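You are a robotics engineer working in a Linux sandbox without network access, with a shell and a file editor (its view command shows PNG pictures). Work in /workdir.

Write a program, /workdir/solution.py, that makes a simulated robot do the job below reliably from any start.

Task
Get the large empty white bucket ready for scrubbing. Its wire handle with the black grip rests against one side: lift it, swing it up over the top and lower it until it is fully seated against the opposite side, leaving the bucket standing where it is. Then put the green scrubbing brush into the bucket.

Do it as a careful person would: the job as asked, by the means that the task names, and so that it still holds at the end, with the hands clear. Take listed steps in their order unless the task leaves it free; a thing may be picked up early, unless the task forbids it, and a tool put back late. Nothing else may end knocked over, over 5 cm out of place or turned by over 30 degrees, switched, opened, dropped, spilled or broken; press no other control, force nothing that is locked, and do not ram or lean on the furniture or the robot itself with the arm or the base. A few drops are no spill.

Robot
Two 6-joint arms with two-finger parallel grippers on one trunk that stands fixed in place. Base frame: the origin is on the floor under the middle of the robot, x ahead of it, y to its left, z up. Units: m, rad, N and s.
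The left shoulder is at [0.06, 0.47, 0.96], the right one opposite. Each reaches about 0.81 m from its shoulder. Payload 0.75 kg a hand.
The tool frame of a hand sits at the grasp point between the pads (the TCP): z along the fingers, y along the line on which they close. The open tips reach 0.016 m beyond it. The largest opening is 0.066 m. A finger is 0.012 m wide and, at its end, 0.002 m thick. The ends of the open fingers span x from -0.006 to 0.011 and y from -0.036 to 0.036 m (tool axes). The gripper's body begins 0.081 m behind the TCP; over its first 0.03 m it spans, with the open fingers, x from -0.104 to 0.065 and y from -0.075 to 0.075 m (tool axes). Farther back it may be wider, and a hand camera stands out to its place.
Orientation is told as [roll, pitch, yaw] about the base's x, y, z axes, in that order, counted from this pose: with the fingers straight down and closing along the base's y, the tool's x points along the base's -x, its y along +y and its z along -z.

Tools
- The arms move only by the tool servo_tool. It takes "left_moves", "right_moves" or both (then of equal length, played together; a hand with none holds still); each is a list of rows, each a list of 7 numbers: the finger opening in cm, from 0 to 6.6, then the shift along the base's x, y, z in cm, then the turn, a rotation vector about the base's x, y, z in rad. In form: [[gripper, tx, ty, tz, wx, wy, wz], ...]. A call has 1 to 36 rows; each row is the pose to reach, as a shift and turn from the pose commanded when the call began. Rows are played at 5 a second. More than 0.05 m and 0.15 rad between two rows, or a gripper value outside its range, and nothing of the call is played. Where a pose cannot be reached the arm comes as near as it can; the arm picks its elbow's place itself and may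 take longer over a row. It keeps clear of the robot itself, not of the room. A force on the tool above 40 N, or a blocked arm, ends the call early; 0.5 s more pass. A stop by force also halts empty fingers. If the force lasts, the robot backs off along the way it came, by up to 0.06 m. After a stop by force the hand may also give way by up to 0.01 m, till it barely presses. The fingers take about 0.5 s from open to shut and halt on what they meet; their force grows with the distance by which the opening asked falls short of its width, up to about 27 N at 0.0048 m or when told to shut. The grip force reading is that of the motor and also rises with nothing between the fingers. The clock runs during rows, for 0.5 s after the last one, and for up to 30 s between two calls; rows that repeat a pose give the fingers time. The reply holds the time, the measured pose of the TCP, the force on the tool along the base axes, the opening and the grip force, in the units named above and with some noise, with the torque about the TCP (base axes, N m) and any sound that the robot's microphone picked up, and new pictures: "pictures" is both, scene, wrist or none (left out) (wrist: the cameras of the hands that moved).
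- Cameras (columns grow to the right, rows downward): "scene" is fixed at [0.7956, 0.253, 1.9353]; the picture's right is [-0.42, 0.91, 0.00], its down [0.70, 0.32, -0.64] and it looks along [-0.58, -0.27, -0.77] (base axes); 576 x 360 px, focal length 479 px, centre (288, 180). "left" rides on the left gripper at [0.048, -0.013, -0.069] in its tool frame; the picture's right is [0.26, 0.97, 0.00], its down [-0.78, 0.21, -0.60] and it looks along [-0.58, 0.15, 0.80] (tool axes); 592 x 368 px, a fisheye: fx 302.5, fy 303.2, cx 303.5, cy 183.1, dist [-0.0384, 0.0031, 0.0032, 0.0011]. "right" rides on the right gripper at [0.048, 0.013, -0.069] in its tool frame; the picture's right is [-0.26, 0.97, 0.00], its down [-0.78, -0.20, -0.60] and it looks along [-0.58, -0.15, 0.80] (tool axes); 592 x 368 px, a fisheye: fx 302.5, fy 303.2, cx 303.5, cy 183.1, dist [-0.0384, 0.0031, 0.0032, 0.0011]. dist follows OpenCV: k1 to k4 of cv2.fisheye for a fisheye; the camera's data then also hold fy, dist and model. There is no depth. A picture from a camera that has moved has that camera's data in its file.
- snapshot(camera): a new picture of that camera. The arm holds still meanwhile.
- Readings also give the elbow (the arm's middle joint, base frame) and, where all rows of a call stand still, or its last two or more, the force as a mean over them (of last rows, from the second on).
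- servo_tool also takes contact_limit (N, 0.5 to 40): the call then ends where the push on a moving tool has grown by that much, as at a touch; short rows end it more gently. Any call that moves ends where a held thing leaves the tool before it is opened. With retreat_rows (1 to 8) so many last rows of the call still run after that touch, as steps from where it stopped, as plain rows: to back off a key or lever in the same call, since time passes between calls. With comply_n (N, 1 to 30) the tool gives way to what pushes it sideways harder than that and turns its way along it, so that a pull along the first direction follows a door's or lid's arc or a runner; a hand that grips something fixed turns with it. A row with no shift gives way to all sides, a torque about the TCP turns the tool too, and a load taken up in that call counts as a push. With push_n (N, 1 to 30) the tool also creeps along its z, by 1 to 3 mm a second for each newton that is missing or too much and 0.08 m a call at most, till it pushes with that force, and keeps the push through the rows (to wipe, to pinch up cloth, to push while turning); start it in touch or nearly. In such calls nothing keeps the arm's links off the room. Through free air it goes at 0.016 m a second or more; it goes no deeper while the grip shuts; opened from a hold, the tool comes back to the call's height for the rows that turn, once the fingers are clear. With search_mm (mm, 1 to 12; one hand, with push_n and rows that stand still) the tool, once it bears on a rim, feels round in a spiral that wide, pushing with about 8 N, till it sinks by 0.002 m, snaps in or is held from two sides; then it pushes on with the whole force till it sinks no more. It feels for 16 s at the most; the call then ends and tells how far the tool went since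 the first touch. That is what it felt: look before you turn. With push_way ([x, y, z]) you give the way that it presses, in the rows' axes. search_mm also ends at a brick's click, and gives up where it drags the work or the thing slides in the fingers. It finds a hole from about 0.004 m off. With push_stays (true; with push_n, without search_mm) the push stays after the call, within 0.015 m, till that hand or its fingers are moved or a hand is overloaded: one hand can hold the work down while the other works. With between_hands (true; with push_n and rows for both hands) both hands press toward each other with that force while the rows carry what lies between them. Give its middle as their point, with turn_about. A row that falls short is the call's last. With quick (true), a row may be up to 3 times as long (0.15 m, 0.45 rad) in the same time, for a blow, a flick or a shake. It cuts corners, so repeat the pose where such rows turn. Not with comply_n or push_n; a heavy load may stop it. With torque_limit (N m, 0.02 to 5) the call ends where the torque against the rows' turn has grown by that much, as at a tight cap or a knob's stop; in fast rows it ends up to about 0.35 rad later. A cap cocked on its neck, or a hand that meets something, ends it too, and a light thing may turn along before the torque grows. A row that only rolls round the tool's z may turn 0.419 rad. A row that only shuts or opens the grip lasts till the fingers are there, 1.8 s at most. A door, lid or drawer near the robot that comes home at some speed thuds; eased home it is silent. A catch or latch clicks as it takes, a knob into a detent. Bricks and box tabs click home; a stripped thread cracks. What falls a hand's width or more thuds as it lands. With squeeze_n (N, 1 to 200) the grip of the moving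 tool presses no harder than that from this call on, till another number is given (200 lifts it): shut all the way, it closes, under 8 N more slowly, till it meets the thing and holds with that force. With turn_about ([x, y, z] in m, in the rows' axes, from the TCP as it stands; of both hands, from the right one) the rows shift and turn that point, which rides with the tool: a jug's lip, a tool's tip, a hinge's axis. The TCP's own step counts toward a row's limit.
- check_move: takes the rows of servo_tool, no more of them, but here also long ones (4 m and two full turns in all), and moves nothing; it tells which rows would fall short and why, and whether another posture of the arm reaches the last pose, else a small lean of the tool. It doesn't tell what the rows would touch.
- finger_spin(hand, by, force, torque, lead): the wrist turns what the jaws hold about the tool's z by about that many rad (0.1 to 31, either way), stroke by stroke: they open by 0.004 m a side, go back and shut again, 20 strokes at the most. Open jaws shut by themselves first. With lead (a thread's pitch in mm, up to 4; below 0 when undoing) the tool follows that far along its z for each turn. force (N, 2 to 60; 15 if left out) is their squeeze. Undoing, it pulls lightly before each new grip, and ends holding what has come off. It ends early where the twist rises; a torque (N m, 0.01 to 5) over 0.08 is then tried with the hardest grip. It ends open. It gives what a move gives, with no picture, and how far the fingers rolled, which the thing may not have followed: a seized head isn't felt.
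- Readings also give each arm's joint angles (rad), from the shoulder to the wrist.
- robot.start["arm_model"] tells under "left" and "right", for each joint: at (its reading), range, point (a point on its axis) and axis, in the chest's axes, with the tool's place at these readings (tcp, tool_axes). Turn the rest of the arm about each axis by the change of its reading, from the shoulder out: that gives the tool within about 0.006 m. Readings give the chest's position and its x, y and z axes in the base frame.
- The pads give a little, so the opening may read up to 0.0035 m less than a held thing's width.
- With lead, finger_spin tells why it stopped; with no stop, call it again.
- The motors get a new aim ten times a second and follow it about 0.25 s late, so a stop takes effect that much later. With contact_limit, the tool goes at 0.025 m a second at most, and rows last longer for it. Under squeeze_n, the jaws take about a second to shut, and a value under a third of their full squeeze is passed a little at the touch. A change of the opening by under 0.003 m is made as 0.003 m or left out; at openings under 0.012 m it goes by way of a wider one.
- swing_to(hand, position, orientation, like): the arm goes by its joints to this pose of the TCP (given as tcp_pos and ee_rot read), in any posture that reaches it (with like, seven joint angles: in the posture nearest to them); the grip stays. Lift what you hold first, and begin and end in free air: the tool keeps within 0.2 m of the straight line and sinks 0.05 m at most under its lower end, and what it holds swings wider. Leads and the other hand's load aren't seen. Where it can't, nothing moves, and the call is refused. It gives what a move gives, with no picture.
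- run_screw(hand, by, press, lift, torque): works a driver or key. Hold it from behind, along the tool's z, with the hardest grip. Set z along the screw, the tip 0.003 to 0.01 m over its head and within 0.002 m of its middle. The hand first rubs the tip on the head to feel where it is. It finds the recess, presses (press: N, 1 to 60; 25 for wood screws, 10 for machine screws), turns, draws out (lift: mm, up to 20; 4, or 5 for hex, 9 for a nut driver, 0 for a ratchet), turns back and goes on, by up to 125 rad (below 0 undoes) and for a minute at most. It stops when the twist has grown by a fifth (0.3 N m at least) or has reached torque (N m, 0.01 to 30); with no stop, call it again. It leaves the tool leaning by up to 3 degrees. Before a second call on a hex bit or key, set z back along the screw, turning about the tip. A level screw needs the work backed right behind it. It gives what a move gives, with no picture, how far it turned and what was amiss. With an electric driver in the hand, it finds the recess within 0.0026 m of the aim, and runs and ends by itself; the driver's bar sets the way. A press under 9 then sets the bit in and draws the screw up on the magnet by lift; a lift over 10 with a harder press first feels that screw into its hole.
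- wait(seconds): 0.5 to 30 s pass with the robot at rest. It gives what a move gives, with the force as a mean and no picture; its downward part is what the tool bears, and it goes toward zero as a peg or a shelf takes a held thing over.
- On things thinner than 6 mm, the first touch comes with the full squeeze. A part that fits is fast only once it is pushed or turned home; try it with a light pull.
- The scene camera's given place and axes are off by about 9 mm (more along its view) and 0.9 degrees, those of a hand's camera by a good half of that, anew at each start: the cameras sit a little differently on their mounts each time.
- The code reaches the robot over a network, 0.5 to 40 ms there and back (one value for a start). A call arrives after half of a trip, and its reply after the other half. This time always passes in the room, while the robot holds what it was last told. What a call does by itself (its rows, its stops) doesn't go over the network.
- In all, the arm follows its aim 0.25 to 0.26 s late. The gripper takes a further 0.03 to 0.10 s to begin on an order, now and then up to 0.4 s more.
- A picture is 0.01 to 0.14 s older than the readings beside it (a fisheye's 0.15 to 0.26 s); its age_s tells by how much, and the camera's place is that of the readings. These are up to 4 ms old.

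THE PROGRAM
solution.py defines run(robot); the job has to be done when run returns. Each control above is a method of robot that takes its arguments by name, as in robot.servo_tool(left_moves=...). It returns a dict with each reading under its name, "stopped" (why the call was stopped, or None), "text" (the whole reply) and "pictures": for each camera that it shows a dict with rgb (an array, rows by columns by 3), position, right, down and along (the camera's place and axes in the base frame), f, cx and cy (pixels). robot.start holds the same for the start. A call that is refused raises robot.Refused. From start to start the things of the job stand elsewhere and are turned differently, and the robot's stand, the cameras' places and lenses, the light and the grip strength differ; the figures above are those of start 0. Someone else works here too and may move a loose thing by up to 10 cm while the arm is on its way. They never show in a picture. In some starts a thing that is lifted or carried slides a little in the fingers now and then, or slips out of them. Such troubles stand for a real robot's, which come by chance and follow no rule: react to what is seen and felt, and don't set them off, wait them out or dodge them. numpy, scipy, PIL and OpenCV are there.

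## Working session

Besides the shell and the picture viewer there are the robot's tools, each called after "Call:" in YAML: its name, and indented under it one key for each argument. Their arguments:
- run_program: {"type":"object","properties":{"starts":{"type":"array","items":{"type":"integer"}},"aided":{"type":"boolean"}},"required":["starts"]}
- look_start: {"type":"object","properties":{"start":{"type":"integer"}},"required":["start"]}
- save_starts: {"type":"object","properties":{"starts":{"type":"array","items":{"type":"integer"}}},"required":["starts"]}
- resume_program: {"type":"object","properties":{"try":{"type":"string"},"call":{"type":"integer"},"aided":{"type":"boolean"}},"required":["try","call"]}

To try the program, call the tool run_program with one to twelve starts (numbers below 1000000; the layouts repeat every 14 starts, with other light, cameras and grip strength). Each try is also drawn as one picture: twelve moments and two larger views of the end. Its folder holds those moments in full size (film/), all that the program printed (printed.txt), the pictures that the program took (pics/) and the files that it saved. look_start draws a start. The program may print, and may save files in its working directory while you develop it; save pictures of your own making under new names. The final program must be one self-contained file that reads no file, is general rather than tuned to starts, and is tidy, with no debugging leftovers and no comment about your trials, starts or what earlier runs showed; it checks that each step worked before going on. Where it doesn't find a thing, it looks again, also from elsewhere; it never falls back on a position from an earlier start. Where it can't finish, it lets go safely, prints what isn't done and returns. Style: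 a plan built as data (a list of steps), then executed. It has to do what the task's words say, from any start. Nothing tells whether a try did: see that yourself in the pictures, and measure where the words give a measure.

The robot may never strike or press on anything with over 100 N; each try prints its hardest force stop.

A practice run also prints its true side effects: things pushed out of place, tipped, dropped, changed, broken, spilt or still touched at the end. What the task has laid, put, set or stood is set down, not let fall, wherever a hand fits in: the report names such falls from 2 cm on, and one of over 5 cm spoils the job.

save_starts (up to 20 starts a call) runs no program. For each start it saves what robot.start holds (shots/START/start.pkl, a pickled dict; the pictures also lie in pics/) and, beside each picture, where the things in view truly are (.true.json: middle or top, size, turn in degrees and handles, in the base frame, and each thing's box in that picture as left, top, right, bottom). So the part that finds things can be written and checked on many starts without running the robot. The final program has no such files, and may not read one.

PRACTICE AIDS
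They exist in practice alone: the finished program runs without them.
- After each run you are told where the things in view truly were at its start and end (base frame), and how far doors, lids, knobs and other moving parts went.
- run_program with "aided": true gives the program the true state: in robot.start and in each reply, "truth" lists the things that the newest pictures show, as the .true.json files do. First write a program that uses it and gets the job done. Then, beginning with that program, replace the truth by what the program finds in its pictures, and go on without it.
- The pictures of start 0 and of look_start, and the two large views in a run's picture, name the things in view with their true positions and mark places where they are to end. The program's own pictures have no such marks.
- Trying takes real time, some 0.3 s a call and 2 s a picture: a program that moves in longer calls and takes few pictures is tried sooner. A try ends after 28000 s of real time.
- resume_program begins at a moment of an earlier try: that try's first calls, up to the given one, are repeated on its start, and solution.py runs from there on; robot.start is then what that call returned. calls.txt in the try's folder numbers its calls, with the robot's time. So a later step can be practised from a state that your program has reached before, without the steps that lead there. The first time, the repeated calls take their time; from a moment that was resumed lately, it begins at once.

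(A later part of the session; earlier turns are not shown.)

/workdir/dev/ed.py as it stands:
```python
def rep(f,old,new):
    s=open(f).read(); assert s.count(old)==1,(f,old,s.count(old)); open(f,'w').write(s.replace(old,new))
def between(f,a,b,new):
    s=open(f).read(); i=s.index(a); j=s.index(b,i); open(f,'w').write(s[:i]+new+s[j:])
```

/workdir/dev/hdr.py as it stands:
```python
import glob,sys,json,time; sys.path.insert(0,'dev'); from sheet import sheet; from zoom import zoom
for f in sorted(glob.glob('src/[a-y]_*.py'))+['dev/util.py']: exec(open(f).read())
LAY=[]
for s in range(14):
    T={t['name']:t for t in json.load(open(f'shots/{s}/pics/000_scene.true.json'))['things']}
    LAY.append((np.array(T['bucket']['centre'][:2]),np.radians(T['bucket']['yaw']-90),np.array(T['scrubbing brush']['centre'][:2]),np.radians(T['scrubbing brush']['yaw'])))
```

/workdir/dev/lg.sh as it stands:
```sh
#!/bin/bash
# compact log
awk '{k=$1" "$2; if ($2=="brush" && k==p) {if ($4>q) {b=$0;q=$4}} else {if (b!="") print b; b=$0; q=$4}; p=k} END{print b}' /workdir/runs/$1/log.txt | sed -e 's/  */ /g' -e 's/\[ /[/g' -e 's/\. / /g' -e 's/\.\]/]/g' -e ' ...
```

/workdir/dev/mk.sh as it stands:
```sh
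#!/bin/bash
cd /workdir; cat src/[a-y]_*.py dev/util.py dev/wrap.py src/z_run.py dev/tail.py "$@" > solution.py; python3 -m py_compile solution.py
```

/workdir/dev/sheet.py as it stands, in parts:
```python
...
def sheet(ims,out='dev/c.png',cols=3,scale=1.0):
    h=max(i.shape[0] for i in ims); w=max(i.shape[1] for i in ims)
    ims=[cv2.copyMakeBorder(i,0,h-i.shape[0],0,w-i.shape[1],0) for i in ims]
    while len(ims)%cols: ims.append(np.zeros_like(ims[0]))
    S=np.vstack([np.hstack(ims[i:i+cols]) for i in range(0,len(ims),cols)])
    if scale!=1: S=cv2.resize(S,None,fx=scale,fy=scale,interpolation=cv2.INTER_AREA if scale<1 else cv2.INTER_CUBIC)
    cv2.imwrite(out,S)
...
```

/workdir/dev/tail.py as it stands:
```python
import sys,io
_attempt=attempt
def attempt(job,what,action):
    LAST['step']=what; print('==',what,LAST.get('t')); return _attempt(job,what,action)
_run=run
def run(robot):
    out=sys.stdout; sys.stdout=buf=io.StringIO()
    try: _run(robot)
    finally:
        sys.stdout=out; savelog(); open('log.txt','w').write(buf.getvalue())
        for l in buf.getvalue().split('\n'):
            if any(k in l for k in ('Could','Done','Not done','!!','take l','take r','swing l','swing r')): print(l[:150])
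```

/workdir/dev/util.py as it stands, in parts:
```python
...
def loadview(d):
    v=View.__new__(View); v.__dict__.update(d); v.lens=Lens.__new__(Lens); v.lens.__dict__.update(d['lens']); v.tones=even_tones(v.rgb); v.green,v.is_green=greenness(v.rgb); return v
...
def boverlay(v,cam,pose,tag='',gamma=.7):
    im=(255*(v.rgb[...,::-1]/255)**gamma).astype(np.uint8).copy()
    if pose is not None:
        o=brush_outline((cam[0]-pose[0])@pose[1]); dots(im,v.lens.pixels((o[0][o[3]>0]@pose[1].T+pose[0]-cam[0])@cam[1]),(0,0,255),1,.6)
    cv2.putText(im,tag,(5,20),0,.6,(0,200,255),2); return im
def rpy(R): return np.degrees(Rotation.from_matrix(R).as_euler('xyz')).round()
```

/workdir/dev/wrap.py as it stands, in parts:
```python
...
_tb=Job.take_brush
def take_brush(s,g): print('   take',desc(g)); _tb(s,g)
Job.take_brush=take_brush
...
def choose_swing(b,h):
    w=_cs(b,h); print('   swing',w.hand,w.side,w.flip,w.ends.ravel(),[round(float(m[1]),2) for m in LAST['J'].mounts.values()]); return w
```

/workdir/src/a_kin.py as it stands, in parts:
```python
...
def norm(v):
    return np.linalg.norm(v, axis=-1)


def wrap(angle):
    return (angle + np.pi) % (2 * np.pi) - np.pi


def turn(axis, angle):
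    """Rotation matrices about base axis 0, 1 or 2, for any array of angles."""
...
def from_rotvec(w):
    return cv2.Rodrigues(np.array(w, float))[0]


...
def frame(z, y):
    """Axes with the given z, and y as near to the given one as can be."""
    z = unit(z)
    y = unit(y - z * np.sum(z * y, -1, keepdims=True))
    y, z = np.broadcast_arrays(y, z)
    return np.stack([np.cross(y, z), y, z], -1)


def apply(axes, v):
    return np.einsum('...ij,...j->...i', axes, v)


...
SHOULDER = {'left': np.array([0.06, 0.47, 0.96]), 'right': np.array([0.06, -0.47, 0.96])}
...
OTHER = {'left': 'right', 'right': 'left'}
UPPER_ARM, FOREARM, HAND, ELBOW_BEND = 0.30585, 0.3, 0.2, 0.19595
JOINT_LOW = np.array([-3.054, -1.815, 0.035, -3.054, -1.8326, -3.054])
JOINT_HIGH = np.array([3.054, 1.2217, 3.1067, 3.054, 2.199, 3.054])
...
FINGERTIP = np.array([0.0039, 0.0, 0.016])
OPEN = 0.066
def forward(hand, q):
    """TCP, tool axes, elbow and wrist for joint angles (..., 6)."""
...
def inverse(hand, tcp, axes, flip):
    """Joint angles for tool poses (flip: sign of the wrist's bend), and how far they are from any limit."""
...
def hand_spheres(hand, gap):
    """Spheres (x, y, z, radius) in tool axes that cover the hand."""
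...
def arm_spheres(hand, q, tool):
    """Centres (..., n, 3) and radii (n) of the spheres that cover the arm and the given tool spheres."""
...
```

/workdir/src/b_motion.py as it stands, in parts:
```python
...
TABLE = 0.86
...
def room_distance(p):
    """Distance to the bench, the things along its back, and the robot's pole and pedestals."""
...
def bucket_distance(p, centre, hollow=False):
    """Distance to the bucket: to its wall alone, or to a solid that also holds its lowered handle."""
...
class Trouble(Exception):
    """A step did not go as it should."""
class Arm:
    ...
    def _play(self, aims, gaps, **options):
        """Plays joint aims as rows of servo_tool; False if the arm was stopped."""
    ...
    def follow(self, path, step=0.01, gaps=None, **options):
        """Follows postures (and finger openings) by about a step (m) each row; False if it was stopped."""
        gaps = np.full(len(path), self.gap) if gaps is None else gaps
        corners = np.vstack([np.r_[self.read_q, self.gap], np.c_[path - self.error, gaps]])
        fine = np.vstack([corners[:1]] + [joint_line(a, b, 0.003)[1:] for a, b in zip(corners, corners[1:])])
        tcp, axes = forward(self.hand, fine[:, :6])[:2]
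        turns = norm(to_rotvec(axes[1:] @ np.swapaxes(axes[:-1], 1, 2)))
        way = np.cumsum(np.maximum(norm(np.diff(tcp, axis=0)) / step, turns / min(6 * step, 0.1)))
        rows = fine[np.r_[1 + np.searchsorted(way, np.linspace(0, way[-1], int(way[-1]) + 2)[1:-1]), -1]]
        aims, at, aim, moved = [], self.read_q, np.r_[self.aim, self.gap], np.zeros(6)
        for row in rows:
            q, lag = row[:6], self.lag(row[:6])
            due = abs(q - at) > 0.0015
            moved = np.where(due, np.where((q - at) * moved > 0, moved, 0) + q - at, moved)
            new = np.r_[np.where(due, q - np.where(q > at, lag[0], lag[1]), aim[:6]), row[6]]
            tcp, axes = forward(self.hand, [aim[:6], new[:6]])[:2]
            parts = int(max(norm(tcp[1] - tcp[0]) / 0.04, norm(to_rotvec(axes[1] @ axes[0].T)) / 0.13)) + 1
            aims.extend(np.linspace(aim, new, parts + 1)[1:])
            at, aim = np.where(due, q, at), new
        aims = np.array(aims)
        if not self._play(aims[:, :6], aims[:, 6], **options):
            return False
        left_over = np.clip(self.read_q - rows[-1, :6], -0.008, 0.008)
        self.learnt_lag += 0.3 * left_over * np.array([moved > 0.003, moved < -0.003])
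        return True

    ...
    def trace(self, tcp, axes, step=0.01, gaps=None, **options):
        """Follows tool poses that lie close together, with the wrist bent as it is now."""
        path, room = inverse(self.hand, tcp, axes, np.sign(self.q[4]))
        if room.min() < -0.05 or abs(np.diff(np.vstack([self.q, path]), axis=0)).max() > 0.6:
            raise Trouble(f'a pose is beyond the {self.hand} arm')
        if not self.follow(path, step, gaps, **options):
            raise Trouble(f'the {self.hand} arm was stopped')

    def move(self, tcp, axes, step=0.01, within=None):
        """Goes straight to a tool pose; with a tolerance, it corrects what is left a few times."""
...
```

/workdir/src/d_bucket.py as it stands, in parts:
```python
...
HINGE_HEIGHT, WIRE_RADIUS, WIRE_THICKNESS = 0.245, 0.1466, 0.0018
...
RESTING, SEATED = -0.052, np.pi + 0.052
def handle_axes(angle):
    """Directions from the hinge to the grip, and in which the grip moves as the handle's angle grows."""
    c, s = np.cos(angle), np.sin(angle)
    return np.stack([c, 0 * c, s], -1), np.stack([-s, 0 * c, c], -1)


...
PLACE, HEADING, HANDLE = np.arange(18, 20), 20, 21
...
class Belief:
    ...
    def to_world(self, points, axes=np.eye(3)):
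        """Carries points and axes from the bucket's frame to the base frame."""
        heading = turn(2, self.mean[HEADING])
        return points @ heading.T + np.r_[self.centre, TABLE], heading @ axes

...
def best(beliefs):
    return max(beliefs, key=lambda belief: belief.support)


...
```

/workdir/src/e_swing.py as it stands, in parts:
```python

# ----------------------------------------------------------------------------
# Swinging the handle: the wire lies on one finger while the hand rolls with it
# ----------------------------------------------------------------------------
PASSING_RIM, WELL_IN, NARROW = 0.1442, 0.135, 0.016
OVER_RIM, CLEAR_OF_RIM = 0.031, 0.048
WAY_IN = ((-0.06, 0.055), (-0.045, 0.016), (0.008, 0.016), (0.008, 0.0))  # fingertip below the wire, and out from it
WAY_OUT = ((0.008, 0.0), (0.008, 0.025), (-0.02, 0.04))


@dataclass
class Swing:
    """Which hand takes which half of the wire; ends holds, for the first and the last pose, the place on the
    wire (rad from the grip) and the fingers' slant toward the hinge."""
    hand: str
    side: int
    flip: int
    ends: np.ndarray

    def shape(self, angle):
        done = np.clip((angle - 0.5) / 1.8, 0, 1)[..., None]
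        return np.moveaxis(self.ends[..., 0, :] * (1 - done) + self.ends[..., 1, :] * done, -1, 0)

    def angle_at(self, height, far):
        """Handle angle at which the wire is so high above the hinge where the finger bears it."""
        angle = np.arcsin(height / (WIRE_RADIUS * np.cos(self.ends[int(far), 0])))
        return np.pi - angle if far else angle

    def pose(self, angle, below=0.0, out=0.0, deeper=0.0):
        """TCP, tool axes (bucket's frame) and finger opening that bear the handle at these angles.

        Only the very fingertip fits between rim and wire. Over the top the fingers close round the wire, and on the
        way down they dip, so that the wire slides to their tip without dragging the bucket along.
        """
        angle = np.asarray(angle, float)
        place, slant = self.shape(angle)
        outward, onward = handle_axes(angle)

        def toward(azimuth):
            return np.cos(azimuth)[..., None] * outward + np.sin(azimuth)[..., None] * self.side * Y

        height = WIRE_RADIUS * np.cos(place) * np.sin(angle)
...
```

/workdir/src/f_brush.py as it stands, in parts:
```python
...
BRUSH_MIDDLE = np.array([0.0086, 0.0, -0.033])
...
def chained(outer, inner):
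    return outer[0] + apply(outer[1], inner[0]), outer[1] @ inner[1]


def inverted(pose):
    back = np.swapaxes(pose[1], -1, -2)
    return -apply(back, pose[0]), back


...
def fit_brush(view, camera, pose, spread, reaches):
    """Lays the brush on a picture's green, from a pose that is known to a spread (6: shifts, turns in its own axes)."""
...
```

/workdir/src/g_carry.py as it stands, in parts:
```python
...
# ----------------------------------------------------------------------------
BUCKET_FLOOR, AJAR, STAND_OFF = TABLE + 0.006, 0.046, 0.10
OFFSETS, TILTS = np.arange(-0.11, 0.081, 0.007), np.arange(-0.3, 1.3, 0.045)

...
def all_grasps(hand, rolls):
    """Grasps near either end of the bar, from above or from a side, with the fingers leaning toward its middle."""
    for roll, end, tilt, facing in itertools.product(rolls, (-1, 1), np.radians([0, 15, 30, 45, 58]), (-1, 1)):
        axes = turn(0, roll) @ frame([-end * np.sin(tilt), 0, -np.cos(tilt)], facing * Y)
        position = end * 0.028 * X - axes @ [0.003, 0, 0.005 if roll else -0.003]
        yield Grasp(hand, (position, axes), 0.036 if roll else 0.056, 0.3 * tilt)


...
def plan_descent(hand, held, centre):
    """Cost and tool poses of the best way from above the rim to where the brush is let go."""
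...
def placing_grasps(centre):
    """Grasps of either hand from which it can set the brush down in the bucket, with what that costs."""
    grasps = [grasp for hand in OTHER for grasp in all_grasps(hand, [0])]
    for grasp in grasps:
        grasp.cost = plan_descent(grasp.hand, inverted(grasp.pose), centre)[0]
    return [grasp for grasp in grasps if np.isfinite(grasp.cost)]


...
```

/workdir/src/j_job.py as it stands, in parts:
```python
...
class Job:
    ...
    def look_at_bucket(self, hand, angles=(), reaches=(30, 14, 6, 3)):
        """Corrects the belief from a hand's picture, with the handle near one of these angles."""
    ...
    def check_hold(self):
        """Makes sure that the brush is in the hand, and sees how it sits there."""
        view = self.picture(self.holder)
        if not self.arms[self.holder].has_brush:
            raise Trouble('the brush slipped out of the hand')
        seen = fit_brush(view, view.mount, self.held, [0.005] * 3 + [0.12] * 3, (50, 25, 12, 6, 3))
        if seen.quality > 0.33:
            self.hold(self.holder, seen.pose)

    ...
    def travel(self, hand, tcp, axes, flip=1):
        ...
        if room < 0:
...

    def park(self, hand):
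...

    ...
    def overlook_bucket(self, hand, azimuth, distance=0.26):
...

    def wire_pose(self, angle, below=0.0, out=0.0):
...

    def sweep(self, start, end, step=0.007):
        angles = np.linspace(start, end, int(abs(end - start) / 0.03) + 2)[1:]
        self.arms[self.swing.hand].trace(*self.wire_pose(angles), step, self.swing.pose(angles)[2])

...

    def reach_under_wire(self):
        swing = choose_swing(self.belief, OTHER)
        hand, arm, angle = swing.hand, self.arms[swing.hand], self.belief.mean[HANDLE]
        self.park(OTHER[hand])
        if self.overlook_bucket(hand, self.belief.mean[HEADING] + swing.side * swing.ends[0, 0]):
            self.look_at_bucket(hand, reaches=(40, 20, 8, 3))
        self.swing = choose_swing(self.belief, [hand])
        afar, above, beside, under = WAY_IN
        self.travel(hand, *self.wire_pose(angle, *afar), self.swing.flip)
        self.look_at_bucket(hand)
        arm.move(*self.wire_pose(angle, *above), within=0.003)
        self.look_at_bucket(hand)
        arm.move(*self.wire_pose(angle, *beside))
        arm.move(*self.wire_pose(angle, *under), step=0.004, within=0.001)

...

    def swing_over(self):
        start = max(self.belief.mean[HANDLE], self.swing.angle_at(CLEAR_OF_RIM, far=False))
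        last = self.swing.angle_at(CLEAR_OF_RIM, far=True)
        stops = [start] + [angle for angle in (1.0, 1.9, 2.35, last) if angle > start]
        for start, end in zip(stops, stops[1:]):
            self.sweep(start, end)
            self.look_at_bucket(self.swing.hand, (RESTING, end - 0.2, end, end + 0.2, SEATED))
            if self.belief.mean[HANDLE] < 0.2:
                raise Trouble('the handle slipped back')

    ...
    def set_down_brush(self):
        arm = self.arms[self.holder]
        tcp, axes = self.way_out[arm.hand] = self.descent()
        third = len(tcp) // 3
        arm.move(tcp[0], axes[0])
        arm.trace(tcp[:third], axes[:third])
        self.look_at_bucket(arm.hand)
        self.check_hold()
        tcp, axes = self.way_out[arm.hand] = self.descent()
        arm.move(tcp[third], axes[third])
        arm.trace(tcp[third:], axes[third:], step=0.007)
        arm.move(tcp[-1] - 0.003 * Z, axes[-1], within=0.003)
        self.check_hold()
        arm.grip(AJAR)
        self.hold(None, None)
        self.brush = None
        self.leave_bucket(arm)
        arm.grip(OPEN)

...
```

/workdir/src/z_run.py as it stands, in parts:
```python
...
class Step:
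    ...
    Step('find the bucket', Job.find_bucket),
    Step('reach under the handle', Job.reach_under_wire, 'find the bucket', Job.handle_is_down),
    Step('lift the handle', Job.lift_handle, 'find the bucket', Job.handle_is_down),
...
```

View /workdir/dev/c.png

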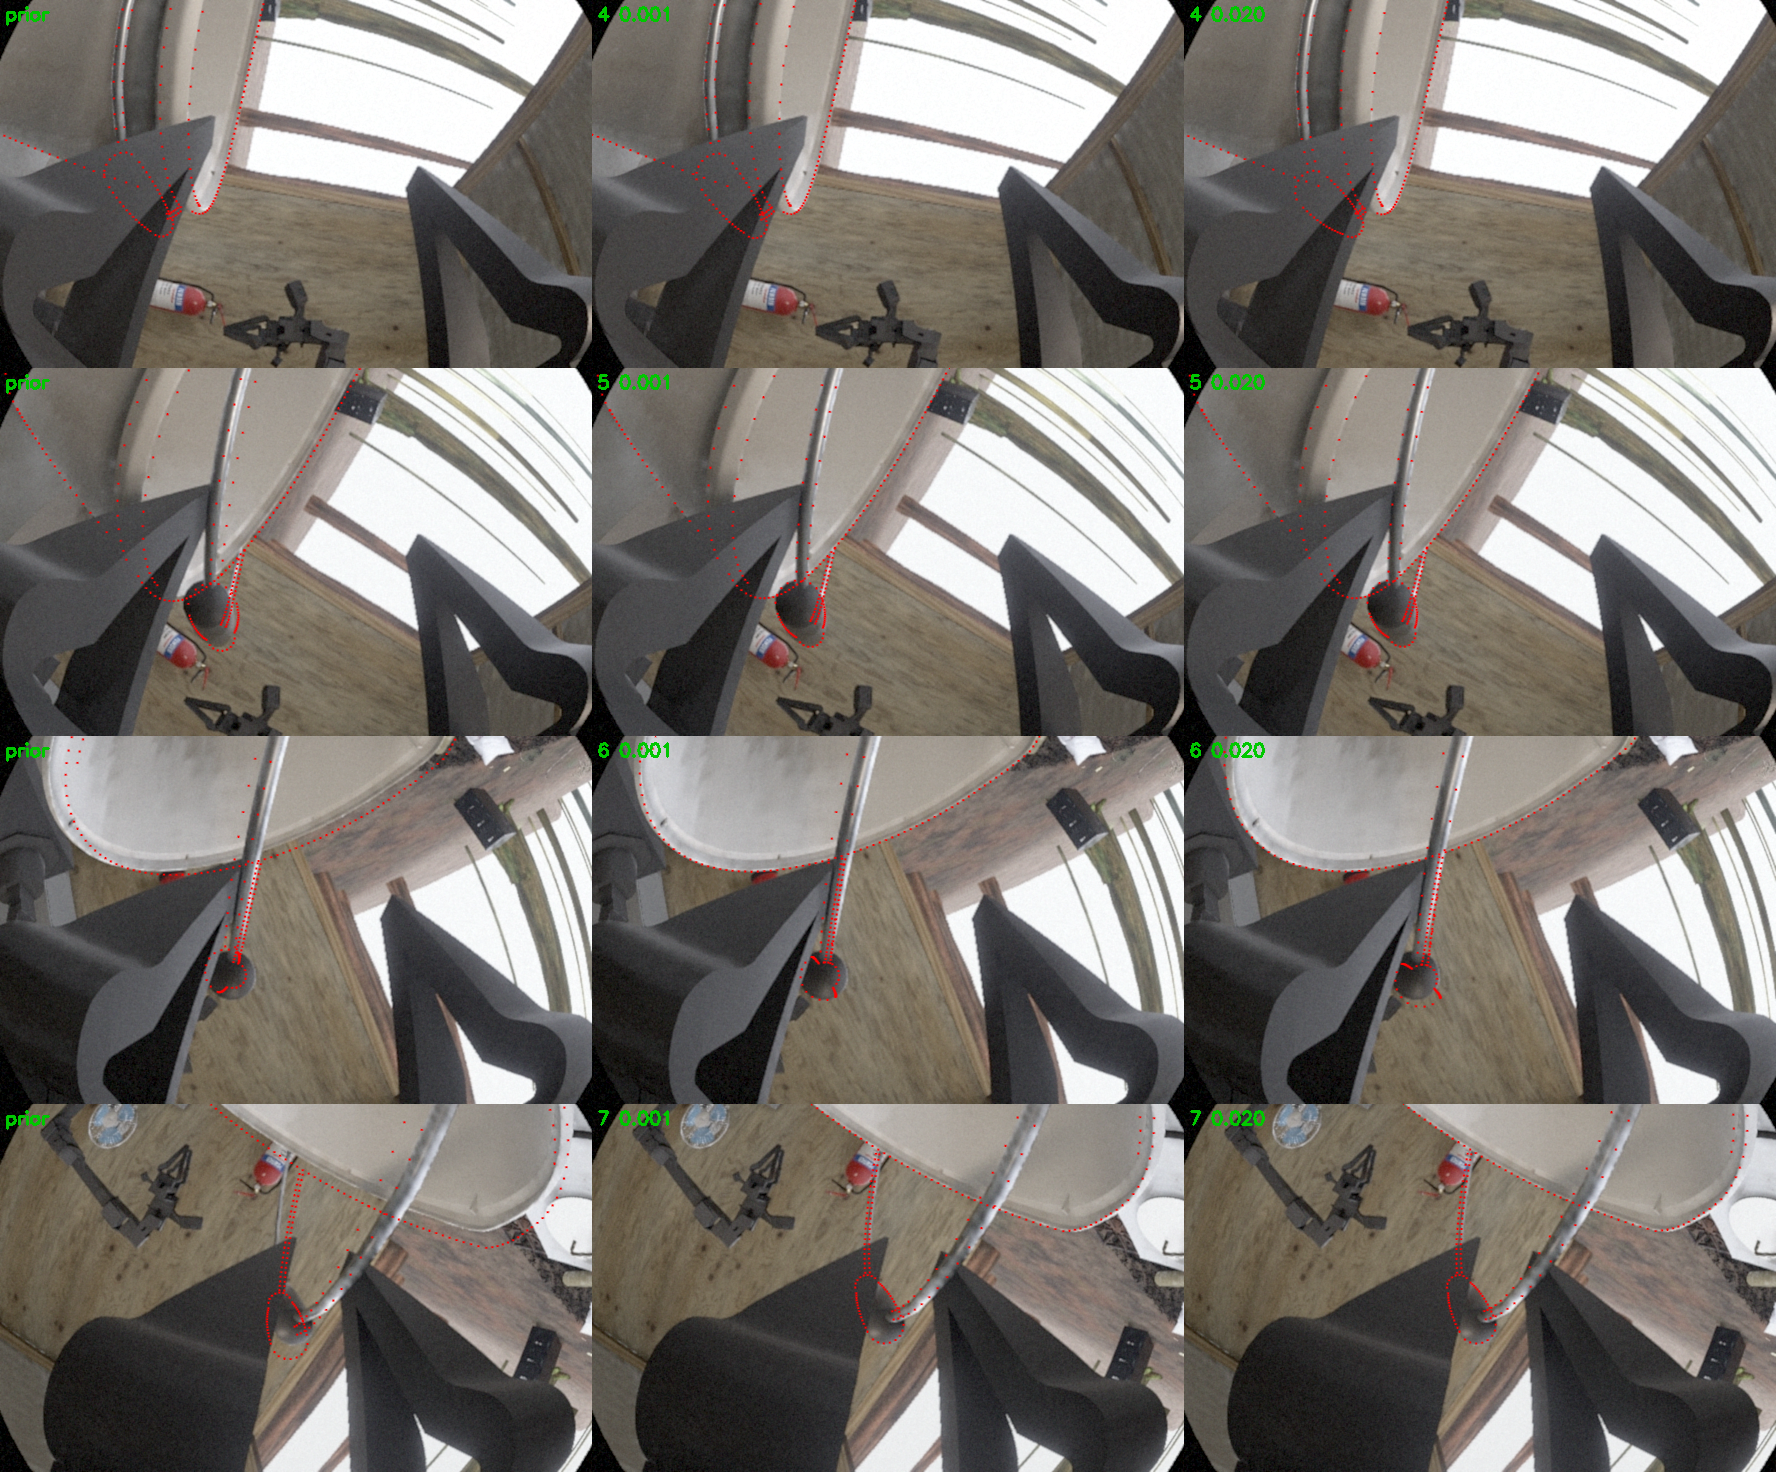

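```bash
cd /workdir && cat > dev/t.py <<'E'
exec(open('dev/ed.py').read())
f='src/e_swing.py'
open(f,'w').write('''

# ----------------------------------------------------------------------------
# Swinging the handle: the wire lies on one finger while the hand rolls with it
# ----------------------------------------------------------------------------
PASSING_RIM, WELL_IN, NARROW = 0.1438, 0.135, 0.016
OVER_RIM, CLEAR_OF_RIM = 0.031, 0.048
AFAR, BESIDE, UNDER = (-0.06, 0.055), (0.008, 0.016), (0.008, 0.0)  # fingertip below the wire, and out from it
WAY_OUT = (UNDER, (0.008, 0.025), (-0.02, 0.04))


@dataclass
class Swing:
    """Which hand takes which half of the wire, at what place (rad from the grip), and the fingers' slant toward
    the hinge at first and at last."""
    hand: str
    side: int
    flip: int
    place: float
    first_slant: float
    last_slant: float

    def angle_at(self, height, far):
        """Handle angle at which the wire is so high above the hinge where the finger bears it."""
        angle = np.arcsin(height / (WIRE_RADIUS * np.cos(self.place)))
        return np.pi - angle if far else angle

    def pose(self, angle, below=0.0, out=0.0, deeper=0.0):
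        """TCP, tool axes (bucket's frame) and finger opening that bear the handle at these angles.

        Only the very fingertip fits between rim and wire. Over the top the fingers close round the wire, and on the
        way down they dip, so that the wire slides to their tip without dragging the bucket along.
        """
        angle = np.asarray(angle, float)
        slant = self.first_slant + (self.last_slant - self.first_slant) * np.interp(angle, [0.5, 2.3], [0, 1])
        outward, onward = handle_axes(angle)

        def toward(azimuth):
            return np.cos(azimuth)[..., None] * outward + np.sin(azimuth)[..., None] * self.side * Y

        height = WIRE_RADIUS * np.cos(self.place) * np.sin(angle)
        radius = (np.interp(height, [OVER_RIM, CLEAR_OF_RIM], [PASSING_RIM - deeper, WELL_IN])
                  + 0.005 * abs(np.sin(slant)) + out)
        gap = np.interp(angle, [0.8, 1.3, 2.05, 2.45], [OPEN, NARROW, NARROW, OPEN])
        behind = np.clip((np.pi / 2 - angle) / 0.2, -1, 1)[..., None]
        under = behind * (WIRE_THICKNESS + np.asarray(below)[..., None])
        tip = HINGE_HEIGHT * Z + radius[..., None] * toward(self.place) - under * onward
        dip = np.interp(angle, [2.0, 2.6], [0, 0.36])[..., None] * np.cross(onward, toward(self.place))
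        dipped = Rotation.from_rotvec(dip.reshape(-1, 3)).as_matrix().reshape(dip.shape + (3,))
        axes = dipped @ frame(-toward(self.place + slant), -self.side * onward)
        finger = FINGERTIP + behind * self.side * gap[..., None] / 2 * Y
        return tip - apply(axes, finger), axes, gap


def choose_swing(belief, hands):
    """The way to swing the handle that keeps best inside an arm's limits and nearest to square on the wire."""
    slants = (-0.45, -0.3, -0.15, 0, 0.15, 0.3, 0.45, 0.6, 0.8, 1.0)
    shapes = np.array(list(itertools.product((0.5, 0.6, 0.7, 0.8, 0.9, 1.05), slants, slants)))
    awkward = 2 / np.cos(shapes[:, 0]) + (0.5 * abs(shapes[:, 1:]) + 0.5 * shapes[:, 1:] ** 2).sum(1)
    angles = np.pad(np.linspace(belief.mean[HANDLE], SEATED, 18), (2, len(WAY_OUT)), 'edge')
    below, out = np.vstack([AFAR, BESIDE, np.zeros((18, 2)), WAY_OUT]).T
    options = []
    for hand, side, flip in itertools.product(hands, (-1, 1), (-1, 1)):
        tcp, axes, _ = Swing(hand, side, flip, *shapes.T[..., None]).pose(angles, below, out)
        q, room = inverse(hand, *belief.to_world(tcp, axes), flip)
        fits = (room.min(1) > 0.03) & (abs(np.diff(q, axis=1)).max((1, 2)) < 0.7)
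        q, room = q[fits], room[fits].min(1)
        slack = UPPER_ARM + FOREARM - norm(forward(hand, q)[3] - SHOULDER[hand]).max(1)
        centres, radii = arm_spheres(hand, q, hand_spheres(hand, OPEN)[:12])
        clear = (np.minimum(room_distance(centres), bucket_distance(centres, belief.centre)) - radii).min((1, 2))
        score = (4 * np.minimum(room, 0.25) + 40 * np.minimum(clear, 0.025) + 50 * np.minimum(slack, 0.03)
                 - awkward[fits] + 0.1 * flip)
        options += [(score[i], Swing(hand, side, flip, *shapes[fits][i])) for i in np.flatnonzero(clear > 0.008)]
    if not options:
        raise Trouble('neither arm can follow the handle all the way')
    return max(options, key=lambda option: option[0])[1]
''')
f='src/j_job.py'
between(f,"    def sweep(self","    def take_brush",'''    def sweep(self, start, end, step=0.007, out=0.0):
        angles = np.linspace(start, end, int(abs(end - start) / 0.03) + 2)[1:]
        self.arms[self.swing.hand].trace(*self.wire_pose(angles, out=out), step, self.swing.pose(angles)[2])

''')
between(f,"    def reach_under_wire","    def swing_over",'''    def reach_for_wire(self):
        swing = choose_swing(self.belief, OTHER)
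        hand, angle = swing.hand, self.belief.mean[HANDLE]
        self.park(OTHER[hand])
        if self.overlook_bucket(hand, self.belief.mean[HEADING] + swing.side * swing.place):
            self.look_at_bucket(hand, reaches=(40, 20, 8, 3))
        self.swing = choose_swing(self.belief, [hand])
        self.travel(hand, *self.wire_pose(angle, *AFAR), self.swing.flip)
        self.look_at_bucket(hand)

    def lift_handle(self):
        """Goes through the lift just outside the wire, to see how the arm errs there, and then with the wire."""
        hand, arm, start = self.swing.hand, self.arms[self.swing.hand], self.belief.mean[HANDLE]
        raised, outside_wire = max(start + 0.03, self.swing.angle_at(CLEAR_OF_RIM, far=False)), BESIDE[1]
        arm.move(*self.wire_pose(start, *BESIDE))
        self.sweep(start, raised, out=outside_wire)
        self.look_at_bucket(hand)
        for self.deeper in (0.0, 0.001, 0.0025):
            arm.move(*self.wire_pose(raised, out=outside_wire))
            self.sweep(raised, start, out=outside_wire)
            arm.move(*self.wire_pose(start, *BESIDE))
            arm.move(*self.wire_pose(start, *UNDER), step=0.004, within=0.001)
            arm.move(*self.wire_pose(start), within=0.001)
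            self.sweep(start, raised, step=0.004)
            self.look_at_bucket(hand, (RESTING, raised))
            if self.belief.mean[HANDLE] > raised / 2:
                return
        raise Trouble('the handle did not come up')

''')
rep('src/z_run.py',"Step('reach under the handle', Job.reach_under_wire,","Step('reach for the handle', Job.reach_for_wire,")
rep('dev/tail.py' if 'w.ends' in open('dev/tail.py').read() else 'dev/wrap.py',"w.ends.ravel()","w.place,w.first_slant,w.last_slant")
E
python3 dev/t.py; cat > dev/sw14.py <<'E'
exec(open('dev/hdr.py').read())
for s,(c,h,_,_) in enumerate(LAY):
    out=[]
    for dc,dh in ((0,0),((.015,.01),.05),((-.015,-.01),-.05)):
        B=Belief(); B.mean[PLACE]=c+dc; B.mean[HEADING]=h+dh; t0=time.time()
        try: w=choose_swing(B,OTHER); 
        except Trouble: out.append('none'); continue
        a=np.pad(np.linspace(RESTING,SEATED,60),(2,3),'edge'); b,o=np.vstack([AFAR,BESIDE,np.zeros((60,2)),WAY_OUT]).T
        q,room=inverse(w.hand,*B.to_world(*w.pose(a,b,o)[:2]),w.flip)
        out.append('%s%+d%+d %.2f %.2f %.2f  %.2f %.0f'%(w.hand[0],w.side,w.flip,w.place,w.first_slant,w.last_slant,room.min(),1000*(.60585-norm(forward(w.hand,q)[3]-SHOULDER[w.hand]).max())))
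    print(s,c,'%.0f'%(np.degrees(h)%360),' | '.join(out),'%.1fs'%(time.time()-t0))
E
python3 dev/sw14.py
```

```text
0 [ 0.458 -0.17 ] 178 r+1+1 0.60 -0.45 1.00  0.31 30 | r+1+1 0.70 -0.45 1.00  0.19 30 | r+1+1 0.70 -0.45 0.80  0.22 44 0.1s
1 [ 0.437 -0.142] 182 l-1+1 0.90 -0.15 0.80  0.31 30 | l-1+1 0.90 -0.15 0.80  0.36 38 | r+1+1 0.70 -0.45 0.80  0.22 43 0.1s
2 [0.372 0.032] 164 r+1+1 0.60 0.00 0.45  0.55 43 | r+1+1 0.60 0.00 0.60  0.54 41 | r+1+1 0.70 0.00 0.15  0.53 48 0.2s
3 [ 0.444 -0.087] 127 r+1+1 0.60 0.00 0.00  0.29 36 | r+1+1 0.60 0.00 0.00  0.35 32 | r+1+1 0.50 0.30 0.00  0.41 45 0.2s
4 [ 0.482 -0.099] 115 r+1+1 0.60 0.30 0.00  0.43 30 | r+1+1 0.60 0.30 0.00  0.51 38 | r+1+1 0.60 0.45 0.00  0.54 50 0.2s
5 [ 0.437 -0.084] 151 r+1+1 0.50 0.00 0.45  0.51 49 | r+1+1 0.60 0.00 0.45  0.62 50 | r+1+1 0.50 0.00 0.30  0.43 49 0.2s
6 [ 0.438 -0.015] 193 l-1+1 0.70 0.00 0.60  0.49 36 | l-1+1 0.70 0.00 0.60  0.54 41 | l-1+1 0.70 0.00 0.60  0.43 29 0.1s
7 [ 0.445 -0.079] 120 r+1+1 0.50 0.45 0.00  0.51 37 | r+1+1 0.50 0.45 0.00  0.45 32 | r+1+1 0.60 0.30 0.00  0.40 35 0.2s
8 [ 0.442 -0.084] 126 r+1+1 0.60 0.00 0.00  0.27 30 | r+1+1 0.60 0.00 0.00  0.33 29 | r+1+1 0.50 0.30 0.00  0.39 42 0.2s
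9 [ 0.49  -0.046] 111 r+1+1 0.70 0.60 0.00  0.60 48 | r+1+1 0.70 0.45 0.00  0.41 28 | r+1+1 0.70 0.60 0.00  0.53 40 0.1s
10 [ 0.405 -0.015] 207 l-1+1 0.70 0.00 0.15  0.63 53 | l-1+1 0.70 0.00 0.15  0.65 56 | l-1+1 0.70 0.00 0.15  0.60 49 0.2s
11 [ 0.381 -0.079] 192 l-1+1 0.70 0.00 0.45  0.42 29 | l-1+1 0.60 0.00 0.60  0.47 34 | l-1+1 0.70 0.00 0.60  0.62 50 0.1s
12 [ 0.479 -0.095] 143 r+1+1 0.60 0.00 0.15  0.43 30 | r+1+1 0.60 0.00 0.30  0.42 29 | r+1+1 0.50 0.00 0.30  0.42 48 0.2s
13 [0.46 0.01] 243 l-1+1 0.80 0.30 0.00  0.47 33 | l-1+1 0.70 0.60 0.00  0.58 45 | l-1+1 0.70 0.45 0.00  0.48 35 0.1s
```

```bash
cd /workdir && cat dev/plan14.py; cat > dev/t.py <<'E'
exec(open('dev/hdr.py').read())
for s,(c,h,_,_) in enumerate(LAY):
    t0=time.time(); G=placing_grasps(c); G.sort(key=lambda g:g.cost); out=[]
    for hand in OTHER:
      for g in [g for g in G if g.hand==hand][:3]:
        held=inverted(g.pose); cost,(p,R)=plan_descent(g.hand,held,c)
        W=chained((p[-1],R[-1]),held); z=g.pose[1][:,2]; end=np.sign(g.pose[0][0])
        out.append('%s%+d t%.0f %s c%.1f s%.0f'%(g.hand[0],end,np.degrees(np.arcsin(abs(z[0]))),'out' if g.pose[1][0,0]*end>0 else 'in',cost,1000*((W[0]+W[1]@BRUSH_MIDDLE)[2]-.906)))
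    print(s,c,len(G),' | '.join(out),'%.1f'%(time.time()-t0))
E
python3 dev/t.py
```

```text
exec(open('dev/hdr.py').read())
def desc(g):
    z=g.pose[1][:,2]; end=np.sign(g.pose[0][0]); return '%s end%+d t%.0f cam-%s'%(g.hand[0],end,np.degrees(np.arcsin(abs(z[0]))),'out' if g.pose[1][0,0]*end>0 else 'in')
for s in map(int,sys.argv[1:]):
    c,_,b,yaw=LAY[s]; R=turn(2,yaw); brush=(np.r_[b,TABLE+BAR_HEIGHT]-R@[.0086,0,0],R); t=time.time()
    T=placing_grasps(c); sw=None
    try: g=choose_pick(brush,c,T)
    except Trouble as e: print(s,e); continue
    d=plan_descent(g.hand,inverted(g.pose),c)[0]; cost,_,tk,m=plan_passing([g],T,c)
    print(s,'pick',desc(g),'%.1f direct %.1f pass %.1f'%(g.cost,d+g.cost,cost),tk and (desc(tk),'%.1f apart %.3f'%(tk.cost,hands_apart(g,tk)),m[0],rpy(m[1])),'%.1fs'%(time.time()-t))
0 [ 0.458 -0.17 ] 20 r+1 t15 out c0.7 s13 | r-1 t15 out c0.7 s13 | r-1 t0 out c0.9 s10 7.8
1 [ 0.437 -0.142] 20 r+1 t15 out c0.7 s13 | r-1 t15 out c0.7 s13 | r-1 t0 out c0.9 s10 7.5
2 [0.372 0.032] 40 l-1 t15 out c1.2 s16 | l+1 t15 out c1.6 s13 | l-1 t30 out c1.6 s21 | r-1 t30 out c2.7 s23 | r-1 t45 out c3.0 s28 | r-1 t0 in c3.6 s28 12.8
3 [ 0.444 -0.087] 21 l-1 t15 in c7.4 s43 | r-1 t15 out c1.3 s16 | r-1 t30 out c1.7 s21 | r+1 t15 out c1.8 s13 7.8
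4 [ 0.482 -0.099] 20 r-1 t30 out c1.9 s21 | r-1 t15 out c2.0 s16 | r-1 t0 in c2.5 s21 7.3
5 [ 0.437 -0.084] 22 l-1 t15 in c7.2 s42 | l-1 t0 in c7.9 s43 | r-1 t15 out c1.2 s16 | r-1 t30 out c1.7 s21 | r+1 t15 out c1.7 s13 8.1
6 [ 0.438 -0.015] 38 l-1 t45 out c3.6 s28 | l-1 t0 in c4.3 s28 | l-1 t58 out c4.3 s36 | r-1 t30 out c2.7 s23 | r-1 t45 out c3.0 s28 | r-1 t0 in c3.6 s28 12.6
7 [ 0.445 -0.079] 22 l-1 t15 in c7.2 s43 | l-1 t0 in c7.9 s43 | r-1 t15 out c1.5 s16 | r-1 t30 out c1.8 s21 | r+1 t15 out c2.0 s13 8.7
8 [ 0.442 -0.084] 22 l-1 t15 in c7.2 s43 | l-1 t0 in c7.9 s43 | r-1 t15 out c1.3 s16 | r-1 t30 out c1.7 s21 | r+1 t15 out c1.8 s13 8.0
9 [ 0.49  -0.046] 22 l-1 t15 in c7.2 s43 | l-1 t0 in c7.9 s43 | r-1 t45 out c3.3 s30 | r-1 t30 out c3.4 s23 | r-1 t0 in c3.8 s28 7.9
10 [ 0.405 -0.015] 40 l-1 t30 out c2.8 s21 | l-1 t45 out c3.1 s28 | l-1 t0 in c3.6 s28 | r-1 t30 out c2.1 s18 | r-1 t15 out c2.4 s16 | r-1 t45 out c2.7 s28 12.6
11 [ 0.381 -0.079] 34 l-1 t45 out c4.3 s30 | l-1 t58 out c4.7 s36 | l-1 t15 in c4.9 s38 | r-1 t15 out c0.8 s13 | r+1 t15 out c0.8 s13 | r+1 t0 in c1.1 s15 11.3
12 [ 0.479 -0.095] 20 r-1 t30 out c1.9 s21 | r-1 t15 out c2.0 s16 | r-1 t0 in c2.5 s21 7.3
13 [0.46 0.01] 37 l-1 t45 out c3.4 s28 | l-1 t0 in c4.1 s28 | l-1 t30 out c4.1 s26 | r-1 t45 out c3.8 s30 | r-1 t58 out c4.5 s36 | r-1 t15 in c4.7 s38 11.3
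```

```bash
cd /workdir && for r in runs/026_* runs/027_*; do echo -n "$r "; dev/lg.sh ${r#runs/} | grep -B1 "see the brush in" | grep held; done; dev/lg.sh 027_start107 | tail -18
```

```text
runs/026_start11 31 held q 0.62 r d [-1 0 1] [0 4 0] at [0.382 -0.076 0.915] [-0 -5 -128] gap 0.0228 | brush [0.378, -0.076, 0.912] yaw -126 tilt 5 low 0.863
runs/026_start13 25 held q 0.64 l d [1 -0 1] [1 -0 0] at [0.439 0.018 0.933] [2 23 130] gap 0.0223 | brush [0.443, 0.029, 0.933] yaw 133 tilt 23 low 0.861
runs/026_start2 31 held q 0.63 l d [0 -0 0] [-0 2 0] at [0.372 0.038 0.917] [1 -8 125] gap 0.0227 | brush [0.365, 0.036, 0.917] yaw 124 tilt 9 low 0.863
runs/026_start3 31 held q 0.65 r d [-1 0 -0] [-0 0 0] at [0.45 -0.073 0.925] [1 -16 -135] gap 0.0235 | brush [0.452, -0.078, 0.926] yaw -135 tilt 17 low 0.862
runs/026_start7 33 held q 0.60 r d [1 -0 0] [0 -1 -0] at [0.442 -0.072 0.918] [1 10 46] gap 0.0235 | brush [0.449, -0.075, 0.918] yaw 45 tilt 10 low 0.863
runs/026_start9 25 held q 0.53 l d [-2 1 -1] [-0 -2 0] at [0.482 -0.025 0.949] [-2 43 130] gap 0.0228 | brush [0.478, -0.031, 0.948] yaw 129 tilt 46 low 0.860
runs/027_start100 25 held q 0.56 l d [1 -0 0] [-0 1 1] at [0.37 0.039 0.918] [1 -10 126] gap 0.0224 
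runs/027_start101 32 held q 0.59 r d [-1 0 -0] [-0 0 0] at [0.442 -0.08 0.927] [-0 -17 -135] gap 0.0234 
runs/027_start102 37 held q 0.61 r d [-1 0 1] [-0 -6 0] at [0.505 -0.077 0.938] [1 25 42] gap 0.0251 
runs/027_start103 32 held q 0.66 r d [0 -0 -1] [0 -0 -0] at [0.427 -0.084 0.92 ] [1 13 46] gap 0.0227 
runs/027_start104 runs/027_start105 32 held q 0.64 r d [-0 0 1] [-0 -4 -0] at [0.448 -0.073 0.926] [1 16 46] gap 0.0251 
runs/027_start106 32 held q 0.67 r d [-0 1 -1] [-0 0 -0] at [0.441 -0.089 0.915] [0 -9 -135] gap 0.0226 
runs/027_start107 32 held q 0.57 l d [1 0 1] [0 -1 -0] at [0.476 -0.022 0.95 ] [1 42 130] gap 0.0230 
runs/027_start108 35 held q 0.56 l d [4 -1 1] [3 -2 -1] at [0.385 0.005 0.934] [4 24 124] gap 0.0218 
runs/027_start109 31 held q 0.58 r d [-2 1 0] [0 2 -1] at [0.382 -0.077 0.914] [1 -7 -130] gap 0.0222 
runs/027_start110 38 held q 0.62 r d [-0 -0 0] [-0 -1 -0] at [0.473 -0.091 0.925] [0 16 45] gap 0.0236 
runs/027_start111 25 held q 0.64 l d [-1 -1 0] [1 -3 0] at [0.438 0.029 0.943] [1 34 131] gap 0.0238 
23 locate ('q 0.72', ([0.488, 0.248, 0.904]), ([-1., -2., -68])) 
== pick up the brush 159.5
 take l end-1 t15 cam-in
24 brush q 0.70 l d [10 -1 4] [-1 3 -0] at [0.49 0.24 0.908] [-2 1 -69] gap 0.0661 
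25 brush q 0.60 l d [1 2 2] [-0 0 1] at [0.492 0.239 0.91 ] [-2 1 -68] gap 0.0661 
26 brush q 0.69 l d [-1 -1 1] [2 -1 0] at [0.492 0.239 0.912] [1 0 -68] gap 0.0560 
27 held q 0.66 l d [0 0 -0] [0 -1 0] at [0.492 0.239 0.962] [1 -1 -68] gap 0.0232 
== get the brush into the better hand 187.5
== bring the brush over the bucket 187.5
28 held q 0.49 l d [1 -1 -1] [0 1 -0] at [0.427 0.037 1.249] [0 71 130] gap 0.0232 
29 look q 0.92 l [10 -11 -8 12 54 -28] r 202.0 z 420.3 > r 198.6 z 416.6 psi 3.19 [0.486 -0.034] 113 
== set the brush down in the bucket 198.5
30 look q 0.86 l [4 -5 -6 25 45 -32] r 93.6 z 328.9 > r 90.3 z 325.6 psi 3.19 [0.487 -0.035] 113 
31 held q 0.51 l d [-2 -0 -0] [0 -2 0] at [0.466 -0.008 1.156] [1 64 131] gap 0.0232 
32 held q 0.57 l d [1 0 1] [0 -1 -0] at [0.476 -0.022 0.95 ] [1 42 130] gap 0.0230 
== see the brush in the bucket 228.3
== take the hands clear 234.6
Done: the handle is seated on the other side and the brush is in the bucket.
```

```bash
cd /workdir && cat > dev/t.py <<'E'
exec(open('dev/ed.py').read())
f='src/j_job.py'
rep(f,"""        seen = fit_brush(view, view.mount, self.held, [0.005] * 3 + [0.12] * 3, (50, 25, 12, 6, 3))
        if seen.quality > 0.33:
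""","""        seen = locate_held_brush(view, self.held)
        if seen.quality > 0.33:
""")
rep(f,"""        arm.move(tcp[-1] - 0.003 * Z, axes[-1], within=0.003)
""","""        arm.move(tcp[-1], axes[-1], within=0.003)
""")
f='src/f_brush.py'
open(f,'a').write('''

def locate_held_brush(view, held):
    """The brush's pose in the hand whose picture this is; it may have slid or swung round between the pads."""
    found = []
    for swung in (0, -0.3, 0.3, -0.6, 0.6, -0.9, 0.9):
        pose = chained((0 * X, turn(1, swung)), held)
        found.append(fit_brush(view, view.mount, pose, [0.005] * 3 + [0.12] * 3, (50, 25, 12, 6, 3)))
        found[-1].support -= 10 * abs(swung)
    return best(found)
''')
rep('src/g_carry.py',"BUCKET_FLOOR, AJAR, STAND_OFF = TABLE + 0.006, 0.046, 0.10\n","BUCKET_FLOOR = TABLE - 0.002  # a little under the true floor, so that the brush surely bears on it\nAJAR, STAND_OFF = 0.046, 0.10\n")
rep('src/b_motion.py',"""        aims = np.array(aims)
        if not self._play(aims[:, :6], aims[:, 6], **options):""","""        aims = np.array(aims)
        if not self._play(np.clip(aims[:, :6], JOINT_LOW + 0.005, JOINT_HIGH - 0.005), aims[:, 6], **options):""")
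E
python3 dev/t.py; cat > dev/held.py <<'E'
exec(open('dev/hdr.py').read())
import pickle,re
ims=[]
for run in sys.argv[1:]:
    L=pickle.load(open(f'runs/{run}/log.pkl','rb')); held=None; last=-1
    for l in open(f'runs/{run}/log.txt'):
        m=re.match(r'\s+take (.) end([+-]1) t(\d+) cam-(\w+)',l)
        if m:
            hand={'l':'left','r':'right'}[m[1]]
            for g in all_grasps(hand,[0]):
                z=g.pose[1][:,2]; end=np.sign(g.pose[0][0])
                if (end,round(np.degrees(np.arcsin(abs(z[0])))),'out' if g.pose[1][0,0]*end>0 else 'in')==(int(m[2]),int(m[3]),m[4]): held=inverted(g.pose)
        m=re.match(r'\s*(\d+) held\s+q (\S+)',l)
        if m and int(m[1])!=last:
            last=int(m[1]); v=loadview(L[last][0]); t0=time.time(); S=locate_held_brush(v,held); d=chained(inverted(held),S.pose)
            print(run,last,'was',m[2],'q %.2f s %.0f'%(S.quality,S.support),(d[0]*1000).round(),rpy(d[1]),'%.1fs'%(time.time()-t0)); 
            if norm(rpy(d[1]))>8 or S.quality<.45: ims.append(boverlay(v,v.mount,S.pose,run+' %d'%last))
            if S.quality>.33: held=S.pose
if ims: sheet(ims)
E
python3 dev/held.py 027_start104 027_start111 027_start102 027_start110 027_start107 027_start108 026_start7 026_start3
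```

```text
027_start104 24 was 0.54 q 0.54 s 15 [ 1. -1. -2.] [-1. -1.  0.] 0.3s
027_start104 25 was 0.28 q 0.50 s 7 [ -2.  -2. -12.] [  4. -34.  -2.] 0.3s
027_start104 28 was 0.32 q 0.46 s 10 [1. 1. 0.] [-1.  0.  0.] 0.3s
027_start104 29 was 0.26 q 0.25 s -4 [ 3. -1. -3.] [3. 3. 1.] 0.3s
027_start111 20 was 0.59 q 0.64 s 19 [  2.  -1. -13.] [ 1. 20.  0.] 0.2s
027_start111 21 was 0.58 q 0.58 s 18 [-0.  1.  0.] [-2.  0.  0.] 0.3s
027_start111 24 was 0.59 q 0.59 s 20 [ 0. -0.  0.] [ 0.  0. -0.] 0.3s
027_start111 25 was 0.64 q 0.63 s 22 [-1. -1.  0.] [ 1. -3.  0.] 0.2s
027_start102 26 was 0.54 q 0.54 s 13 [ 1.  1. -1.] [-2. -2.  0.] 0.3s
027_start102 27 was 0.61 q 0.61 s 18 [-4. -3. -1.] [ 3. -1. -1.] 0.3s
027_start102 32 was 0.50 q 0.50 s 13 [ 1. -1. -2.] [-1.  1.  1.] 0.3s
027_start102 33 was 0.64 q 0.64 s 19 [-1.  0. -2.] [ 2. 10. -0.] 0.3s
027_start102 36 was 0.68 q 0.68 s 23 [ 0. -0.  0.] [ 0.  0. -0.] 0.3s
027_start102 37 was 0.61 q 0.61 s 18 [-1.  0.  1.] [-0. -6.  0.] 0.3s
027_start110 21 was 0.71 q 0.71 s 26 [0. 1. 2.] [ 0.  0. -0.] 0.2s
027_start110 27 was 0.51 q 0.31 s -0 [-1.  6. -2.] [ 3.  1. -1.] 0.2s
027_start110 28 was 0.42 q 0.29 s -2 [ 1.  6. -2.] [ 3. -2.  0.] 0.2s
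027_start110 33 was 0.48 q 0.48 s 9 [ 1. -2. -2.] [1. 1. 1.] 0.3s
027_start110 34 was 0.60 q 0.60 s 16 [-0.  2.  2.] [ 0. -0.  1.] 0.3s
027_start110 37 was 0.67 q 0.67 s 20 [-1.  0.  0.] [-0. -1.  0.] 0.2s
027_start110 38 was 0.62 q 0.62 s 18 [-0. -0.  0.] [-0. -1. -0.] 0.2s
027_start107 27 was 0.66 q 0.66 s 16 [ 0.  0. -0.] [ 0. -1.  0.] 0.2s
027_start107 28 was 0.49 q 0.49 s 8 [ 1. -1. -1.] [ 0.  1. -0.] 0.2s
027_start107 31 was 0.51 q 0.51 s 9 [-2. -0. -0.] [ 0. -2.  0.] 0.2s
027_start107 32 was 0.57 q 0.57 s 11 [1. 0. 1.] [ 0. -1. -0.] 0.2s
027_start108 30 was 0.66 q 0.66 s 13 [ 0. -0. -0.] [-0.  4. -0.] 0.2s
027_start108 31 was 0.56 q 0.56 s 9 [-2. -1. -0.] [ 2. -1. -0.] 0.2s
027_start108 34 was 0.64 q 0.64 s 12 [-1.  1.  2.] [-1. -2.  1.] 0.2s
027_start108 35 was 0.56 q 0.56 s 8 [ 4. -1.  1.] [ 3. -2. -1.] 0.2s
026_start7 22 was 0.65 q 0.65 s 26 [ 0.  1. -2.] [-1.  0. -0.] 0.2s
026_start7 23 was 0.68 q 0.68 s 28 [ 2. -0. -0.] [ 0.  1. -0.] 0.2s
026_start7 28 was 0.60 q 0.60 s 15 [-2. -1. -5.] [1. 2. 0.] 0.2s
026_start7 29 was 0.69 q 0.69 s 23 [-0.  1.  2.] [-1. -0.  0.] 0.2s
026_start7 32 was 0.69 q 0.69 s 22 [-0. -0. -0.] [-0. -1.  0.] 0.2s
026_start7 33 was 0.60 q 0.60 s 16 [ 1. -0.  0.] [ 0. -1. -0.] 0.2s
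026_start3 20 was 0.66 q 0.66 s 26 [-0. -1.  0.] [ 0. -2. -0.] 0.2s
026_start3 21 was 0.55 q 0.55 s 18 [-1. -1. -2.] [ 0. -0. -0.] 0.2s
026_start3 26 was 0.58 q 0.58 s 18 [-1.  1. -0.] [ 0. -1. -1.] 0.3s
026_start3 27 was 0.65 q 0.65 s 21 [ 4. -0.  1.] [ 0.  1. -0.] 0.3s
026_start3 30 was 0.69 q 0.69 s 25 [-1.  0. -0.] [-0. -1.  0.] 0.3s
026_start3 31 was 0.65 q 0.65 s 21 [-1.  0. -0.] [-0.  0.  0.] 0.3s
```

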